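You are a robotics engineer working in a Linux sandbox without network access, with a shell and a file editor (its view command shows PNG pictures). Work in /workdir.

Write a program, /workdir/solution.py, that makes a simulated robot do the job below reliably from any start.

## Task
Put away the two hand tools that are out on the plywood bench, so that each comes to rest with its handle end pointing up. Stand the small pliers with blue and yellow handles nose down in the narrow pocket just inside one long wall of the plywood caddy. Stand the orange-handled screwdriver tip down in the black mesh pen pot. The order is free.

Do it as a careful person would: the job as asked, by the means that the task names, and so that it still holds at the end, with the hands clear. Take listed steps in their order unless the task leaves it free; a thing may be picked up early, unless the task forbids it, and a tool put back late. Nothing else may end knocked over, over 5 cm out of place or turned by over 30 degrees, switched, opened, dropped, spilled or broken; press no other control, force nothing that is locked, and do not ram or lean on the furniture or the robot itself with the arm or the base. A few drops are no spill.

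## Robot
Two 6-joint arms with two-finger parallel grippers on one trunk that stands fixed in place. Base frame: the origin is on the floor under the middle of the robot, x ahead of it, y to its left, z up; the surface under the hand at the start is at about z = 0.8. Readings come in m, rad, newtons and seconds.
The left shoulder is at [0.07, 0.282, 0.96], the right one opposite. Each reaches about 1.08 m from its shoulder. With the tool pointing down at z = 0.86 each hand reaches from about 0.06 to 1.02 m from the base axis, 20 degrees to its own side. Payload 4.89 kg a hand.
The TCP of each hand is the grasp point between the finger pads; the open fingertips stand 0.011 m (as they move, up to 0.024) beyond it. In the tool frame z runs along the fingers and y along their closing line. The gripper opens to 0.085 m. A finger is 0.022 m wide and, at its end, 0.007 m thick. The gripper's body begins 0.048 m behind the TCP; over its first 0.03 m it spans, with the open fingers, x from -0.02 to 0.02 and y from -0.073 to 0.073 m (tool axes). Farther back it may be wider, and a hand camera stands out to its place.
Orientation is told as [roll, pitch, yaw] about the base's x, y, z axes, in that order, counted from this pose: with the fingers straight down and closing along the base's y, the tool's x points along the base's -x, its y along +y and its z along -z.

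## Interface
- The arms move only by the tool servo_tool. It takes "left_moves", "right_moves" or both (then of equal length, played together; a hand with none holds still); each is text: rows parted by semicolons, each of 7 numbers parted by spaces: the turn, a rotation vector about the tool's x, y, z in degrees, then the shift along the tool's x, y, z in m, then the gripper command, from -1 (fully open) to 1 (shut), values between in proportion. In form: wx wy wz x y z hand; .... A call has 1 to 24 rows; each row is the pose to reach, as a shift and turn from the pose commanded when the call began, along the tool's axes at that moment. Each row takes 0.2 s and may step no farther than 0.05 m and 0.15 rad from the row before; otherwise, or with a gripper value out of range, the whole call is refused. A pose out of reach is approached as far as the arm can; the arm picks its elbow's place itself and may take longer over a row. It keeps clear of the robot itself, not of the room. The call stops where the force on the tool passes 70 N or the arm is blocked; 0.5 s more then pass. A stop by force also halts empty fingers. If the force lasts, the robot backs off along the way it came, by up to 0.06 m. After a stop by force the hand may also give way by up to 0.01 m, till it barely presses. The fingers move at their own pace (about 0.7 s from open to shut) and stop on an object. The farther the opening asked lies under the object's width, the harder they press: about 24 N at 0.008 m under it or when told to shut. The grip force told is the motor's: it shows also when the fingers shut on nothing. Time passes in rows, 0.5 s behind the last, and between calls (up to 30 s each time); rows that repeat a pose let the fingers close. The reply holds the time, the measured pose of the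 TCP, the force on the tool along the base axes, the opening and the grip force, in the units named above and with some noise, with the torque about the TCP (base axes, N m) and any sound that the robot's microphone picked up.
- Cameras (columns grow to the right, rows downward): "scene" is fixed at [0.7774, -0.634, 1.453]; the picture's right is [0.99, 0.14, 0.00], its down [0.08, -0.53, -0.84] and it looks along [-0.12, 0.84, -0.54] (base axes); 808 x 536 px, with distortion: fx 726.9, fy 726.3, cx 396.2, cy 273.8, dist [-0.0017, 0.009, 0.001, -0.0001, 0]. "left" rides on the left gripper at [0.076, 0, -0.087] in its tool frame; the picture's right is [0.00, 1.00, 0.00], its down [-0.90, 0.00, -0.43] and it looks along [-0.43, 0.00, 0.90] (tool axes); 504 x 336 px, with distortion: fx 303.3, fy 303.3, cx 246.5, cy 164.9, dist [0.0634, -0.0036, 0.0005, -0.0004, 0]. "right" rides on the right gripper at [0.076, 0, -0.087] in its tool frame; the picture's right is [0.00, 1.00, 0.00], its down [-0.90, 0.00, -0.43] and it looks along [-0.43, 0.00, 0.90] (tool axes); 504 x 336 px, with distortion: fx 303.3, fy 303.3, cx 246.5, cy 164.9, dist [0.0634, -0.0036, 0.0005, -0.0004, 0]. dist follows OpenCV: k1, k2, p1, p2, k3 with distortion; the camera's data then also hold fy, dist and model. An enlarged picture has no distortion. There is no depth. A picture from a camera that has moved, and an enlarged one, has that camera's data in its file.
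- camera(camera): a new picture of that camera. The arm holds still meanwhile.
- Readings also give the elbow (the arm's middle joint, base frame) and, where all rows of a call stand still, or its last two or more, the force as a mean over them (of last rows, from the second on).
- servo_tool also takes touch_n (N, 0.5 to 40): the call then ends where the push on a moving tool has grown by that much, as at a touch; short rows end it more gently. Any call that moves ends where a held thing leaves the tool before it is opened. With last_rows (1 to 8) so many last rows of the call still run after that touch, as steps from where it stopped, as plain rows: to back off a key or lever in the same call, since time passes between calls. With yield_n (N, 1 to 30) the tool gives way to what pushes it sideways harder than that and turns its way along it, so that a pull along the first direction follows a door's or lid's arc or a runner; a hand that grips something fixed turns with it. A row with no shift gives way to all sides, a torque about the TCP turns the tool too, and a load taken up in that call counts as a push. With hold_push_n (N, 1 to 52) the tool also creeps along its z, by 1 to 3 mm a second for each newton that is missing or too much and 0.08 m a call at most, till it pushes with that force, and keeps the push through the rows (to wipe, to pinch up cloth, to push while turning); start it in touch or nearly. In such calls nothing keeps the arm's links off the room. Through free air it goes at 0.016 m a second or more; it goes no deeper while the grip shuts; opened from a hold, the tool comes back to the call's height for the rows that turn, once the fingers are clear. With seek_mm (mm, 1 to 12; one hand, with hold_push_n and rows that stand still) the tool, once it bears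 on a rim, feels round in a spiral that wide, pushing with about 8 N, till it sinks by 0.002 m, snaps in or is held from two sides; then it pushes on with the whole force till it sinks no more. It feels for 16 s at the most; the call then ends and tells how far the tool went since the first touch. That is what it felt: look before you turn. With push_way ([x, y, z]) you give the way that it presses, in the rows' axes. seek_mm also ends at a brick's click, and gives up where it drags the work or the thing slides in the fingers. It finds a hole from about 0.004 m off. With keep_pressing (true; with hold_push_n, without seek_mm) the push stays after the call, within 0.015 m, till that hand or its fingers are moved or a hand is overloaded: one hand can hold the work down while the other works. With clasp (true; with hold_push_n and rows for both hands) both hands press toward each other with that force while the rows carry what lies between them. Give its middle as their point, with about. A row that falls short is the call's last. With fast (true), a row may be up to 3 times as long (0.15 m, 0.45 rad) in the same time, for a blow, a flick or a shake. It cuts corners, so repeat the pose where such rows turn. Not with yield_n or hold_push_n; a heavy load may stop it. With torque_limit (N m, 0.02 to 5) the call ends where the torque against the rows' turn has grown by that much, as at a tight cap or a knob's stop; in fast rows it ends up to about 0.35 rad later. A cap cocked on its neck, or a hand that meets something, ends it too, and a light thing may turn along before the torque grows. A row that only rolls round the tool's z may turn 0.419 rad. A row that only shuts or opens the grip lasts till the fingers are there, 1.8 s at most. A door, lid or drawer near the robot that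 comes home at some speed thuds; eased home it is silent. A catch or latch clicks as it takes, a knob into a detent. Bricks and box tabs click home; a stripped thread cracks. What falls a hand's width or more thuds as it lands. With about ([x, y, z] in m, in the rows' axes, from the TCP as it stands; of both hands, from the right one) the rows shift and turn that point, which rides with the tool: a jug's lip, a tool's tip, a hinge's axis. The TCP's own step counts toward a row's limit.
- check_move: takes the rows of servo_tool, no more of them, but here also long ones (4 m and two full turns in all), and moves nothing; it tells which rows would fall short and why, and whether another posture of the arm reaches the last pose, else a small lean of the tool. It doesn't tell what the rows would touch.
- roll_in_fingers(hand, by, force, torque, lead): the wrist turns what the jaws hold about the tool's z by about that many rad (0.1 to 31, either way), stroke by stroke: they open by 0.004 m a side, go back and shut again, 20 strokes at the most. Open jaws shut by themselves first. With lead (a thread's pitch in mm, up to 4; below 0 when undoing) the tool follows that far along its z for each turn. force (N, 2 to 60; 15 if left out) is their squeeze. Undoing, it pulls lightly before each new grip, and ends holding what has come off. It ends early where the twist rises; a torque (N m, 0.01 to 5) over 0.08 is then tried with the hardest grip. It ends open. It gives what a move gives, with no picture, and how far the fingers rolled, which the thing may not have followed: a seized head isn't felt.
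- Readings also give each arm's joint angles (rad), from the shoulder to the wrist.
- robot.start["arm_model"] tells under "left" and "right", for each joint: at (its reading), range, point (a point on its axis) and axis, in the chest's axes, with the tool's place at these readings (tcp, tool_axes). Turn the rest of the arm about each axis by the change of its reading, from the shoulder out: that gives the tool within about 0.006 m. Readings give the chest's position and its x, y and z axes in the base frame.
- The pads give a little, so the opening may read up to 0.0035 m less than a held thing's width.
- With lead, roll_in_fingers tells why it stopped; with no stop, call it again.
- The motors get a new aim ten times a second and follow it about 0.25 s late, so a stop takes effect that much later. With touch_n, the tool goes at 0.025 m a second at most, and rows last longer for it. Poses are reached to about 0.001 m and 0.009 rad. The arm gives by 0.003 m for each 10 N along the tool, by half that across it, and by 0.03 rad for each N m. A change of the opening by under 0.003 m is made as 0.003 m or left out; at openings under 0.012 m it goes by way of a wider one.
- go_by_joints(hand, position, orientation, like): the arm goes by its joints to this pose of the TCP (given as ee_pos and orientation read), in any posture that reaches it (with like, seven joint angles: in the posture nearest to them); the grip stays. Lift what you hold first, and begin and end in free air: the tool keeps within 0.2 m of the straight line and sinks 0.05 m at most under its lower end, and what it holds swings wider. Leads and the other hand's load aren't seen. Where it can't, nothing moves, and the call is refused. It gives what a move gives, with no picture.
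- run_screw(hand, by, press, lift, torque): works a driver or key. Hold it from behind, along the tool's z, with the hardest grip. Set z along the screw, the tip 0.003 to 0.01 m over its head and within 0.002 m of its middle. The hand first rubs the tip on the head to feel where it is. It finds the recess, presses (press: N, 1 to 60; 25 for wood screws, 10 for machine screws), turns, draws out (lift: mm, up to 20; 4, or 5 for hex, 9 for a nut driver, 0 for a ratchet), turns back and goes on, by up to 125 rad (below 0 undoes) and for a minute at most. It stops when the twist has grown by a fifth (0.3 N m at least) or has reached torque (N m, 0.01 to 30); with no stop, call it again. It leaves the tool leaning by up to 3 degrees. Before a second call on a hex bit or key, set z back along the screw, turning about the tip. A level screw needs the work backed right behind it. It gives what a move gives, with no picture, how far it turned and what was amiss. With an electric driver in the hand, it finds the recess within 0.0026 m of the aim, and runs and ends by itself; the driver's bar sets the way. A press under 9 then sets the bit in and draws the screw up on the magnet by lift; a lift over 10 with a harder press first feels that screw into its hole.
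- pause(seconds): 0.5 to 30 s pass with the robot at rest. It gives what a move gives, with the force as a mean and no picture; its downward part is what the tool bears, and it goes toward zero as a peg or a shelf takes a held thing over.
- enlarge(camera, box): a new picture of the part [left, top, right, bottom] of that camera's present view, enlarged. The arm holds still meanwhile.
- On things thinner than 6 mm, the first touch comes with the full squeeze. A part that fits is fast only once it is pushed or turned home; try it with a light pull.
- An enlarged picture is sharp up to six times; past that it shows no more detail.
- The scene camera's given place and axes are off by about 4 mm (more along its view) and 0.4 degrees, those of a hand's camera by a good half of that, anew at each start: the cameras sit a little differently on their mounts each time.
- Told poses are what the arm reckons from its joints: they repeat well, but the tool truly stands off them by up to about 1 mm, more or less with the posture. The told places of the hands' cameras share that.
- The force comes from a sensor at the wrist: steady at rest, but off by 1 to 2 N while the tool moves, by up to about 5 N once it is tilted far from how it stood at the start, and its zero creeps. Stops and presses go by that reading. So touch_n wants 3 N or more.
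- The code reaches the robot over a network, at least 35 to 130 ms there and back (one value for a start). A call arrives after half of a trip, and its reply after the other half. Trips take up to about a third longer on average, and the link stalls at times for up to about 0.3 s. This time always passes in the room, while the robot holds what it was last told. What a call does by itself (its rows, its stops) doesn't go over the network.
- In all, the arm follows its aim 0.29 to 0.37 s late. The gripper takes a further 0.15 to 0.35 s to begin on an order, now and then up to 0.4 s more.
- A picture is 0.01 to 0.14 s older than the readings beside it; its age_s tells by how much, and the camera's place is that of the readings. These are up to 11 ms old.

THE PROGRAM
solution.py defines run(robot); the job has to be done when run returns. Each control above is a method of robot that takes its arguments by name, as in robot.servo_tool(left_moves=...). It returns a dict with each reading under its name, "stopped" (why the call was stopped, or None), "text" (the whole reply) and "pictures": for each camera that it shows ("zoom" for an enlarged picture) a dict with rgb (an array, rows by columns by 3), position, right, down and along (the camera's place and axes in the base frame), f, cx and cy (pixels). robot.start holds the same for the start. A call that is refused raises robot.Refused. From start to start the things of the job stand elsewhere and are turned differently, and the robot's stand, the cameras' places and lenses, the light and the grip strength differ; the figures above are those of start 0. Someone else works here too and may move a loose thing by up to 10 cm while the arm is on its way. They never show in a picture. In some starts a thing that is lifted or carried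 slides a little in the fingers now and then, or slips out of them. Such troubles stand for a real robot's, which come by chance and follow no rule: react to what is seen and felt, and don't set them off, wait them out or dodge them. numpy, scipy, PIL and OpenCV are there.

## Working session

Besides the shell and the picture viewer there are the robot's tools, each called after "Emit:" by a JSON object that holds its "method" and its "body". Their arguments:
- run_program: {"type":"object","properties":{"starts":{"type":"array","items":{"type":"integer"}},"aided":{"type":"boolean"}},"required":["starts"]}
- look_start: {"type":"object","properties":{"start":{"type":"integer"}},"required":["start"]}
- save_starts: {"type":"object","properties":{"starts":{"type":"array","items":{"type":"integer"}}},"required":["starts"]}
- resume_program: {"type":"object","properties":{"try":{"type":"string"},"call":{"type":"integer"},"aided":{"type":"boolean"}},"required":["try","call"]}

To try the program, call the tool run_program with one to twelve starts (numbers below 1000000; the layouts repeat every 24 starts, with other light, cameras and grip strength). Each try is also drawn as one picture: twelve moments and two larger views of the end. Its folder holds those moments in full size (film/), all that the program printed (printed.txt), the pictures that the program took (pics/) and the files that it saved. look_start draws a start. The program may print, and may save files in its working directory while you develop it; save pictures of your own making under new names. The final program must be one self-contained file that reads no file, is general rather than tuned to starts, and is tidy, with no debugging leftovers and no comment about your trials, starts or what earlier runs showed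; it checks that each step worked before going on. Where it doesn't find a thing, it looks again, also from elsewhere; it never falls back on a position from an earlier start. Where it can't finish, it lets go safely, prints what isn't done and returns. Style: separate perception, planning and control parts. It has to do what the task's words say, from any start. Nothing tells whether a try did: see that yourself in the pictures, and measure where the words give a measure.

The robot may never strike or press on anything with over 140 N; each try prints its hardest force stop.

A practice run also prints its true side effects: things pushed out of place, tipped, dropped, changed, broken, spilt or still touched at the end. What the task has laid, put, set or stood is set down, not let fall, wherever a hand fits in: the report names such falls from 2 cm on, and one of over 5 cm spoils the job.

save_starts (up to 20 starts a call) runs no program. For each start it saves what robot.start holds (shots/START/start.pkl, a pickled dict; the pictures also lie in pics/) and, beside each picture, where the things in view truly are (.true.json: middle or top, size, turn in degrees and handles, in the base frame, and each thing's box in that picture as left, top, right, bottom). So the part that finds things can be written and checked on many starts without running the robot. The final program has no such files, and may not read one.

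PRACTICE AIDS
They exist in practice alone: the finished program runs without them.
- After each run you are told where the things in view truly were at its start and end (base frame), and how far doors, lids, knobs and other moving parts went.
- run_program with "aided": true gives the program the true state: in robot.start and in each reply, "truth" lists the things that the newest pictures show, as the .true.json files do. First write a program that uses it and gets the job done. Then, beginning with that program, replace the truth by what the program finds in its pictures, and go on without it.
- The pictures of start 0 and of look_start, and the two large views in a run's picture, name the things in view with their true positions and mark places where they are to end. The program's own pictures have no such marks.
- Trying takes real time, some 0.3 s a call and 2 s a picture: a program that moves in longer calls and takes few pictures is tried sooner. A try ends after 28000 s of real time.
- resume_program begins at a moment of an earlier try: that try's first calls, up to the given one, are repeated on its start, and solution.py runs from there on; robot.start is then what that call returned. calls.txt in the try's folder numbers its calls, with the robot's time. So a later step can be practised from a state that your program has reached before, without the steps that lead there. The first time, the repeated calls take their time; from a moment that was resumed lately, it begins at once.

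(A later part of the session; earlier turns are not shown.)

```bash
cd /workdir && cat src/b_perception.py
```

```text
# ======================================================================================
# Perception
# ======================================================================================

SEARCH_X, SEARCH_Y = (0.2, 1.25), (-0.65, 0.65)
CAMERA_ERROR, GREATEST_LEAN, NEARBY = 0.005, 28 * DEG, 0.13
LEAST_SUPPORT, GOOD_SUPPORT, LEAST_EXTENT = 0.42, 0.72, 0.06


def ramp(value, low, high):
    return np.clip((value - low) / (high - low), 0, 1)


def colour_evidence(rgb):
    """For each colour, a picture of how well the pixels show it, from 0 to 1. The bench has rgb = 1."""
    r, g, b = cv2.split(cv2.GaussianBlur(rgb, (0, 0), 0.7))
    light = (r + g + b) / 3
    red, yellow = (r - g) / (light + 0.05), (g - b) / (light + 0.05)
    return {"blue": np.minimum(ramp(-red - yellow, 0.55, 0.95), ramp(-yellow, 0.3, 0.45)),
            "yellow": ramp(g - 1.45 * b, 0.04, 0.22),
            "orange": ramp(red - 0.25 * yellow, 0.13, 0.3) * ramp(red - yellow, 0.6, 0.42),
            "dark": ramp(light, 0.75, 0.35) * ramp(yellow, 0.03, -0.1),
            "shade": ramp(np.log(light + 0.03), 0.15, -1.4),
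            "caddy": ramp(yellow, 0.12, 0.32),
            "lit": ramp(light, 0.3, 0.75),
            "other": 1 - ramp(np.abs(red), 0.18, 0.1) * ramp(np.abs(yellow - 0.02), 0.2, 0.1) * ramp(light, 0.25, 0.4)}


class View:
    """One picture, freed of distortion, with its camera and with what else stands in it."""

    def __init__(self, picture, bench_colour=None):
        self.place = np.array(picture["position"])
        self.axes = np.array([picture["right"], picture["down"], picture["along"]]).T
        self.f, self.centre = picture["f"], np.array([picture["cx"], picture["cy"]])
        rgb = np.float32(picture["rgb"])
        self.shape = rgb.shape[:2]
        self.blocked = np.full(self.shape, np.inf, np.float32)
        if "dist" in picture:
            given, wanted = (np.array([[self.f, 0, self.centre[0]], [0, fy, self.centre[1]], [0, 0, 1]])
                             for fy in (picture["fy"], self.f))
            u, v = cv2.initUndistortRectifyMap(given, np.array(picture["dist"]), None, wanted, self.shape[::-1], cv2.CV_32FC1)
            rgb = cv2.remap(rgb, u, v, cv2.INTER_LINEAR, borderMode=cv2.BORDER_REPLICATE)
            self.blocked[~self.contains(np.dstack([u, v]))] = 0
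        self.bench_colour = self.find_bench_colour(rgb) if bench_colour is None else bench_colour
        self.evidence = colour_evidence(rgb / np.float32(self.bench_colour))

    def behind(self, spheres):
        """The same view, knowing that these spheres block the sight."""
        view, nearest = copy.copy(self), np.full(self.shape, np.inf, np.float32)
        pixels, depth = self.project(spheres[:, :3])
        radii = self.f * spheres[:, 3] * np.linalg.norm(spheres[:, :3] - self.place, axis=1) / np.maximum(depth, 0.01) ** 2
        for i in np.argsort(-depth):
            if depth[i] > 1.5 * spheres[i, 3] + 0.01:
                cv2.circle(nearest, np.int32(pixels[i] + 0.5), int(radii[i] + 0.5), depth[i], -1)
        view.blocked = np.minimum(self.blocked, nearest)
        return view

    def find_bench_colour(self, rgb):
        points = lattice(np.arange(0.4, 0.9, 0.01), np.arange(-0.25, 0.25, 0.01), [BENCH_Z])
        colours = np.stack([self.sample(channel, points, np.nan) for channel in cv2.split(rgb)], axis=1)
        wooden = colours[colours[:, 0] > 1.15 * colours[:, 2]]
        return np.median(wooden, axis=0) if len(wooden) > 50 else rgb.mean() * np.array([1.4, 1.2, 0.9])

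    def project(self, points):
        local = (points - self.place) @ self.axes
        depth = local[..., 2]
        return self.f * local[..., :2] / np.maximum(depth, 0.005)[..., None] + self.centre, depth

    def rays(self, pixels):
        """The ways from the camera to points at a depth of 1."""
        return np.c_[(pixels - self.centre) / self.f, np.ones(len(pixels))] @ self.axes.T

    def contains(self, pixels):
        return np.all((pixels >= 0) & (pixels <= np.array(self.shape[::-1]) - 1), axis=-1)

    def sample(self, image, points, unseen):
        """The image's values at points in space; unseen for those that are hidden or out of sight."""
        pixels, depth = self.project(points)
        inside = self.contains(pixels) & (depth > 0.02)
        column, row = np.moveaxis(np.int32(pixels + 0.5) * inside[..., None], -1, 0)
        return np.where(inside & (depth < self.blocked[row, column]), image[row, column], unseen)


@dataclass
class Appearance:
    """How a thing is recognised."""
    pieces: list    # convex pieces to draw it with: (colour, corners)
    marks: list     # (colour, weight, points) to search by; the very first point is searched for alone
    rests: list     # its poses at rest on the bench
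    step: float     # of the search grid
    turns: int      # directions tried at each place
    least_support: float = LEAST_SUPPORT


def round_pieces(parts):
    pieces = []
    for colour, rows in parts:
        rows = np.array(rows, float)
        ways = unit(np.gradient(rows[:, :3], axis=0))
        rings = [row[:3] + circle(row[3], 0, 12) @ np.array([X, np.cross(way, X), way]) for row, way in zip(rows, ways)]
        pieces += [(colour, np.vstack(pair)) for pair in zip(rings, rings[1:])]
    return pieces


def pliers_appearance():
    marks = [(colour, weight, np.vstack([along(rows, 0.015)[::-1, :3] * [1, 1, 0.97] + 0.002 * Z
                                         for name, rows in PLIERS_PARTS if name == colour]))
             for colour, weight in (("blue", 0.45), ("yellow", 0.4), ("dark", 0.15))]
    return Appearance(round_pieces(PLIERS_PARTS), marks, [np.eye(4), PLIERS.lying], 0.004, 36)


def screwdriver_appearance():
    marks = [("orange", 0.35, np.outer([0.194, 0.19], Z)), ("orange", 0.35, np.outer([0.111, 0.12], Z)),
             ("dark", 0.3, np.outer([0.145, 0.158, 0.171], Z)), ("orange", -0.5, np.outer([0.08, 0.158, 0.228], Z)),
             ("orange", -1.0, lattice([0], [-0.028, 0.028], [0.115, 0.194]))]
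    return Appearance(round_pieces(SCREWDRIVER_PARTS), marks, [SCREWDRIVER.lying], 0.005, 72, 0.36)


def pot_appearance():
    rim = [np.vstack([circle(radius, z, 24) for radius in (POT_RADIUS - 0.003, POT_RADIUS)
                      for z in (POT_HEIGHT - 0.003, POT_HEIGHT)]).reshape(4, 24, 3)[:, [i - 1, i]].reshape(-1, 3)
           for i in range(24)]
    foot = np.vstack([circle(POT_RADIUS, z, 24) for z in (0, POT_FLOOR)])
    marks = [("dark", 0.7, np.vstack([POT_FLOOR * Z, circle(0.018, POT_FLOOR, 5), circle(0.033, POT_FLOOR, 12)])),
             ("shade", 0.3, circle(POT_RADIUS - 0.001, POT_HEIGHT - 0.001, 16)),
             ("dark", -0.7, np.vstack([circle(POT_RADIUS + 0.012, z, 16) for z in (0, POT_HEIGHT)]))]
    return Appearance([("shade", corners) for corners in rim + [foot]], marks, [np.eye(4)], 0.005, 1, 0.38)


def caddy_appearance():
    (front, back), (right, left), ply, top = CADDY_X, CADDY_Y, CADDY_PLY, [CADDY_HEIGHT]
    burnt = [lattice([back - ply, back], CADDY_Y, top), lattice(POCKET_HALF[0] + np.array([0, ply]), CADDY_DIVIDERS_Y[1:], top)]
    burnt += [lattice([front + ply, back], [y - ply / 2, y + ply / 2], top)
              for y in (right + ply / 2, left - ply / 2, *CADDY_DIVIDERS_Y)]
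    pieces = [("caddy", lattice(CADDY_X, CADDY_Y, [0, CADDY_HEIGHT])), ("lit", lattice([front, front + ply], CADDY_Y, top))]
    xs, ys = np.linspace(front + 0.01, back - 0.01, 3), np.linspace(right + 0.012, left - 0.012, 7)
    around = np.vstack([lattice([front - 0.025], ys, [0]), lattice([back + 0.02], ys, top),
                        lattice(xs, [right - 0.025, left + 0.025], [0, CADDY_HEIGHT])])
    marks = [("caddy", 1.0, np.vstack([(front, 0.03, CADDY_HEIGHT / 2), lattice(xs, ys, [0.01, CADDY_HEIGHT - 0.01])])),
             ("caddy", -0.7, around), ("dark", 0.15, lead_spheres()[10:36:3, :3])]
    return Appearance(pieces + [(None, corners) for corners in burnt], marks, [np.eye(4)], 0.012, 48, 0.33)


APPEARANCES = {PLIERS: pliers_appearance(), SCREWDRIVER: screwdriver_appearance(), POT: pot_appearance(), CADDY: caddy_appearance()}


def mark_score(marks, poses, views):
    """How well each pose explains the pictures, from the colours at the marks."""
    score = 1.0
    for colour, weight, points in marks:
        placed = transform(poses, points)
        shown = np.mean([view.sample(view.evidence[colour], placed, 0.2).mean(axis=-1) for view in views], axis=0)
        score = score * (0.03 + (shown if weight > 0 else 1 - shown)) ** abs(weight)
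    return score


def resting_poses(thing, views):
    """Poses at rest on the bench, at the places where the pictures show the thing's first colour."""
    look = APPEARANCES[thing]
    colour, _, (anchor, *_) = look.marks[0]
    grid = lattice(np.arange(*SEARCH_X, look.step), np.arange(*SEARCH_Y, look.step), [BENCH_Z])
    poses = []
    for rest in look.rests:
        point = transform(rest, anchor[None])[0]
        promise = sum(view.sample(view.evidence[colour], grid + point[2] * Z, 0.1) for view in views)
        places = grid[np.argsort(-promise)[:15000 // look.turns]]
        turned = turn(Z, np.arange(look.turns) * 2 * np.pi / look.turns) @ shift(-point * (X + Y)) @ rest
        poses.append((shift(places)[:, None] @ turned).reshape(-1, 4, 4))
    return np.concatenate(poses)


def loose_poses(tool, views):
    """Poses in any attitude, round the points in space where the pictures agree on the tool's first colour."""
    marks, random = APPEARANCES[tool].marks, np.random.default_rng(0)
    colour = marks[0][0]
    anchors = np.vstack([points for name, weight, points in marks if name == colour and weight > 0])
    grid = lattice(np.arange(*SEARCH_X, 0.008), np.arange(*SEARCH_Y, 0.008), BENCH_Z + np.arange(0.008, tool.length + 0.01, 0.008))
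    promise = sum(view.sample(view.evidence[colour], grid, 0.1) for view in views)
    found = []
    for _ in range(6):
        near = np.flatnonzero(np.linalg.norm(grid - grid[promise.argmax()], axis=1) < 0.04)
        places = random.choice(grid[near[np.argsort(-promise[near])[:12]]], 4000)
        promise[near] = 0
        poses = make_pose(Rotation.random(4000, random).as_matrix(), places) @ shift(-random.choice(anchors, 4000))
        for spread in (1, 0.5):
            best = poses[np.argsort(-mark_score(marks, poses, views) * is_possible(tool, poses))[:25]]
            nudges = make_pose(rotation_of(random.normal(0, spread * 0.15, (40, 3))), random.normal(0, spread * 0.003, (40, 3)))
            poses = (best[:, None] @ shift(anchors.mean(axis=0)) @ nudges @ shift(-anchors.mean(axis=0))).reshape(-1, 4, 4)
        found.append(poses[is_possible(tool, poses)])
    return np.concatenate(found)


def is_possible(tool, poses):
    """Whether the tool is neither sunk into the bench nor high in the air."""
    lowest = transform(poses, tool.spheres[[0, -1], :3])[..., 2].min(axis=-1) - BENCH_Z
    return (lowest > -0.02) & (lowest < POT_HEIGHT + 0.02)


def likeliest(thing, poses, views, count):
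    """The few poses that explain the pictures best and lie well apart."""
    score = mark_score(APPEARANCES[thing].marks, poses, views)
    ends = transform(poses, thing.spheres[[0, -1], :3])
    best = []
    while len(best) < count and score.max(initial=0) > 0.2:
        best.append(poses[score.argmax()])
        score[np.linalg.norm(ends - ends[score.argmax()], axis=-1).max(axis=1) < 0.04] = 0
    return best


def outline(thing, pose, view, offset):
    """The visible borders of the thing's colours, drawn at a pose: (colour, pixels, outward normals, depths)."""
    pieces = [(colour, *view.project(transform(pose, corners))) for colour, corners in APPEARANCES[thing].pieces]
    pieces = sorted((piece for piece in pieces if piece[2].min() > 0.02), key=lambda piece: -piece[2].max())
    drawn = np.zeros(view.shape, np.uint8)
    for number, (_, pixels, _) in enumerate(pieces, 1):
        cv2.fillConvexPoly(drawn, cv2.convexHull(np.int32(16 * (pixels + offset))), number, shift=4)
    depth = np.array([0] + [piece[2].mean() for piece in pieces], np.float32)[drawn]
    hidden = cv2.dilate(np.uint8(view.blocked <= depth), np.ones((7, 7)), borderValue=1)
    for colour in sorted({piece[0] for piece in pieces if piece[0]}):
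        mask = np.uint8([False] + [piece[0] == colour for piece in pieces])[drawn]
        row, column = np.nonzero(mask > np.maximum(cv2.erode(mask, np.uint8([[0, 1, 0], [1, 1, 1], [0, 1, 0]])), hidden))
        if len(row) >= 10:
            smooth = cv2.GaussianBlur(np.float32(mask), (0, 0), 1.5)
            inward = np.c_[smooth[row, column + 1] - smooth[row, column - 1], smooth[row + 1, column] - smooth[row - 1, column]]
            yield colour, np.c_[column, row].astype(float), -unit(inward), depth[row, column]


def edge_offsets(image, pixels, normals, reach):
    """How far outward of each pixel the image falls off most steeply, within reach pixels, and how steeply."""
    step = max(reach / 10, 0.75)
    stops = np.arange(-int(reach / step) - 2, int(reach / step) + 3) * step
    where = np.float32(pixels[:, None] + stops[:, None] * normals[:, None])
    values = cv2.remap(image, where, None, cv2.INTER_LINEAR, borderMode=cv2.BORDER_REPLICATE)
    fall, stops = values[:, :-4] + values[:, 1:-3] - values[:, 3:-1] - values[:, 4:], stops[2:-2]
    peak = (fall * (1 - 0.5 * (stops / reach) ** 2)).argmax(axis=1)
    near = np.maximum(fall - 0.5 * fall[np.arange(len(peak)), peak, None], 0) * (np.abs(stops - stops[peak, None]) < 2.5 * step)
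    return near @ stops / (near.sum(axis=1) + 1e-9), fall[np.arange(len(peak)), peak] / 2


@dataclass
class Fit:
    pose: np.ndarray
    support: float      # the share of its visible outline that the pictures bear out
    extent: float       # the length of that outline, over all pictures


def refine(thing, pose, views, pivot, spread, reach=0.01):
    """Fit the thing's outline to the colour edges in the views.

    spread tells how far the pose may be off: turns about the axes of the pose pivot, then shifts along them.
    A single view gives the pose as its camera sees it; of several, each may shift by its mounting error.
    """
    change = np.zeros(6 + 2 * len(views))
    stiffness = np.diag(1 / np.r_[spread, np.full(2 * len(views), CAMERA_ERROR if len(views) > 1 else 1e-6)] ** 2)
    scales = [view.f / max(view.project(transform(pose, thing.spheres[:, :3]))[1].mean(), 0.03) for view in views]
    moved = pose
    for span in np.geomspace(reach, 0.0015, 7):
        slopes, errors, weights, noises = [], [], [], []
        for k, (view, scale) in enumerate(zip(views, scales)):
            offset = scale * change[6 + 2 * k:8 + 2 * k]
            for colour, pixels, normals, depth in outline(thing, moved, view, offset):
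                found, fall = edge_offsets(view.evidence[colour], pixels, normals, max(span * scale, 3))
                rays = view.rays(pixels - offset)
                pull = (normals @ view.axes.T[:2] - dot(normals, rays @ view.axes[:, :2])[:, None] * view.axes[:, 2])
                pull = pull * (view.f / scale / depth)[:, None] @ pivot[:3, :3]
                slope = np.zeros((len(pixels), len(change)))
                slope[:, :3] = np.cross(transform(inverse(pivot), view.place + rays * depth[:, None]) - change[3:6], pull)
                slope[:, 3:6], slope[:, 6 + 2 * k:8 + 2 * k] = pull, normals
                slopes.append(slope)
                errors.append(found / scale)
                weights.append(np.c_[ramp(fall, 0.1, 0.4), np.full(len(pixels), 1 / scale)])
                noises.append(np.full(len(pixels), 0.0004 + 0.7 / scale))
        if not slopes:
            return Fit(pose, 0.0, 0.0)
        slope, error, (trust, length), noise = np.vstack(slopes), np.concatenate(errors), np.vstack(weights).T, np.concatenate(noises)
        step = np.zeros(len(change))
        for _ in range(4):
            weight = trust * length * (15 * len(views) / length.sum()) / noise ** 2 / (1 + ((error - slope @ step) / (noise + span / 4)) ** 2) ** 2
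            step = np.linalg.solve((slope.T * weight) @ slope + stiffness, slope.T @ (weight * error) - stiffness @ change)
        change += step
        moved = pivot @ make_pose(rotation_of(change[:3]), change[3:6]) @ inverse(pivot) @ pose
    borne_out = trust * (np.abs(error - slope @ step) < 0.0007 + 1.5 * noise)
    return Fit(moved, float(borne_out @ length / length.sum()), float(length.sum()))


def middle_of(thing, pose):
    return transform(pose, thing.spheres[:, :3].mean(axis=0)[None])[..., 0, :]


def best_fit(fits, least_support=LEAST_SUPPORT):
    """The best supported of the fits, which are made only until one is convincing; None if none will do."""
    best = None
    for fit in fits:
        if fit.support > (best.support if best else least_support) and fit.extent > LEAST_EXTENT:
            best = fit
            if fit.support > GOOD_SUPPORT:
                break
    return best


def refine_resting(thing, pose, views):
    return refine(thing, pose, views, shift(middle_of(thing, pose)), [1e-4, 1e-4, 20 * DEG, 0.02, 0.02, 1e-5])


def refine_freely(thing, pose, views):
    return refine(thing, pose, views, shift(middle_of(thing, pose)), [15 * DEG] * 3 + [0.015] * 3)


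def find_on_bench(thing, views, near=None):
    """A thing at rest anywhere on the bench, or only near a given pose."""
    poses = resting_poses(thing, views)
    if near is not None:
        poses = poses[np.linalg.norm(middle_of(thing, poses) - middle_of(thing, near), axis=1) < NEARBY]
    guesses = likeliest(thing, poses, views, 4)
    return best_fit((refine_resting(thing, pose, views) for pose in guesses), APPEARANCES[thing].least_support)


def is_resting(thing, pose):
    return any(np.allclose(pose[2], rest[2] + [0, 0, 0, BENCH_Z], atol=0.001) for rest in APPEARANCES[thing].rests)


def find_tool(tool, views):
    """A tool anywhere: at rest on the bare bench, unless the pictures speak for another pose."""
    resting = find_on_bench(tool, views)
    fits = (refine_freely(tool, pose, views) for pose in likeliest(tool, loose_poses(tool, views), views, 4))
    loose = best_fit((fit for fit in fits if is_possible(tool, fit.pose)), APPEARANCES[tool].least_support)
    return simpler(tool, resting, loose)


def simpler(tool, resting, loose):
    if resting and loose:
        heights = [np.sort(transform(fit.pose, tool.spheres[:, :3])[:, 2]) for fit in (resting, loose)]
        is_raised = (heights[1] - heights[0]).max() > 0.008
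        return loose if loose.support > resting.support + (-0.02 if is_raised else 0.12) else resting
    return resting or loose


def find_again(thing, pose, views):
    """A thing that should still be at about this pose."""
    fit = (refine_resting if is_resting(thing, pose) else refine_freely)(thing, pose, views)
    return best_fit([fit], APPEARANCES[thing].least_support)


def find_moved(thing, pose, views):
    """A thing that was at this pose, even if someone has moved it along the bench."""
    return find_again(thing, pose, views) or find_on_bench(thing, views, pose)


def find_all(views):
    """Fits for the things that the views show. What is found first may hide the rest."""
    fits = {}
    for thing in (CADDY, SCREWDRIVER, PLIERS, POT):
        fit = find_tool(thing, views) if thing in TOOLS else find_on_bench(thing, views)
        if fit:
            fits[thing] = fit
            views = [view.behind(swollen(moved_spheres(fit.pose, thing.spheres), 0.003)) for view in views]
    return fits


def are_convincing(fits):
    return all(thing in fits and fits[thing].support > look.least_support + 0.15 for thing, look in APPEARANCES.items())


def find_in_hand(tool, hand_pose, held, views):
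    """A tool that was last at the pose held in the hand's frame, and may have slid."""
    slides = [np.eye(4)] + [slide for s in (-1, 1) for slide in (
        turn(Y, s * 14 * DEG), turn(held[:3, 2], s * 14 * DEG), shift(s * 0.01 * held[:3, 2]))]
    spread = [8 * DEG, 15 * DEG, 8 * DEG, 0.006, 0.004, 0.006]
    return best_fit(refine(tool, hand_pose @ slide @ held, views, hand_pose, spread, 0.006) for slide in slides)


def find_pocket(caddy, view):
    """The caddy as one camera sees it from close above."""
    view = view.behind(swollen(moved_spheres(caddy, lead_spheres()), 0.002))
    spread = [0.2 * DEG, 0.2 * DEG, 3 * DEG, 0.01, 0.01, 0.003]
    nudges = [(0, 0, 0), (0.01, 0, 0), (-0.01, 0, 0), (0, 0.01, 0), (0, -0.01, 0)]
    return best_fit(refine(CADDY, shift(nudge) @ caddy, [view], shift(middle_of(CADDY, caddy)), spread) for nudge in nudges)


def stands_in_home(tool, pose, home):
    """Whether the tool stands in its home, working end down on the floor there."""
    local = inverse(home) @ pose
    rim = CADDY_HEIGHT if tool is PLIERS else POT_HEIGHT
    if local[2, 2] < np.cos(GREATEST_LEAN) or local[2, 3] > 0.4 * rim:
        return False
    at_floor, at_rim = local[:2, 3], local[:2, 3] + local[:2, 2] * (rim - local[2, 3]) / local[2, 2]
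    if tool is PLIERS:
        return bool(np.all(np.abs(at_rim) < np.add(POCKET_HALF, 0.008)))
    return bool(np.linalg.norm([at_floor, at_rim], axis=1).max() < POT_RADIUS + 0.006)


class BenchMap:
    """Where the bench is bare, and spheres that cover the clutter: all the columns behind which no view
    sees bare bench. Broad patches are taken for flat things, such as sheets and lids."""

    CELL, BROAD = 0.008, 17

    def __init__(self, views, poses):
        xs, ys = np.arange(*SEARCH_X, self.CELL), np.arange(*SEARCH_Y, self.CELL)
        points = lattice(xs, ys, BENCH_Z + np.arange(0.003, 0.1, 0.01)).reshape(len(xs), len(ys), -1, 3)
        known, taken = np.zeros((2, len(xs), len(ys)), bool)
        for thing, pose in poses.items():
            spheres = moved_spheres(pose, thing.spheres)
            views = [view.behind(swollen(spheres, 0.012)) for view in views]
            near = cKDTree(spheres[:, :2]).query(points[:, :, 0, :2], distance_upper_bound=0.02)[0] < 1
            known, taken = known | near, taken | near & (thing not in TOOLS)
        shown = np.array([view.sample(cv2.dilate(cv2.medianBlur(view.evidence["other"], 3), np.ones((3, 3))), points, np.nan)
                          for view in views])
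        solid = np.cumprod(~np.any(shown < 0.3, axis=0), axis=-1, dtype=bool)
        top = np.zeros(known.shape, np.uint8)
        wood = np.argwhere(ndimage.binary_opening(~solid[..., 0], iterations=3))
        if len(wood):
            cv2.fillConvexPoly(top, cv2.convexHull(np.int32(wood[:, ::-1])), 1)
        covered = ndimage.binary_opening(solid[..., 0] & np.any(shown[..., 0] > 0.5, axis=0) & ~known, np.ones((2, 2)))
        flat = ndimage.binary_dilation(ndimage.binary_opening(covered, np.ones((self.BROAD, self.BROAD))), iterations=3)
        solid &= (covered & ~flat & ndimage.binary_erosion(top, iterations=3))[..., None]
        self.clutter = with_radius(points[solid & ~ndimage.binary_erosion(solid)], 0.005)
        bare = (top > 0) & ~covered & ~taken
        self.rooms = self.CELL * (ndimage.distance_transform_edt(bare) - ndimage.distance_transform_edt(~bare))

    def room(self, points):
        """How far the bench is bare round the places under the points; below 0 where it is not."""
        cells = (points[..., :2] - [SEARCH_X[0], SEARCH_Y[0]]) / self.CELL
        return ndimage.map_coordinates(self.rooms, np.moveaxis(cells, -1, 0), order=1, mode="nearest")
```

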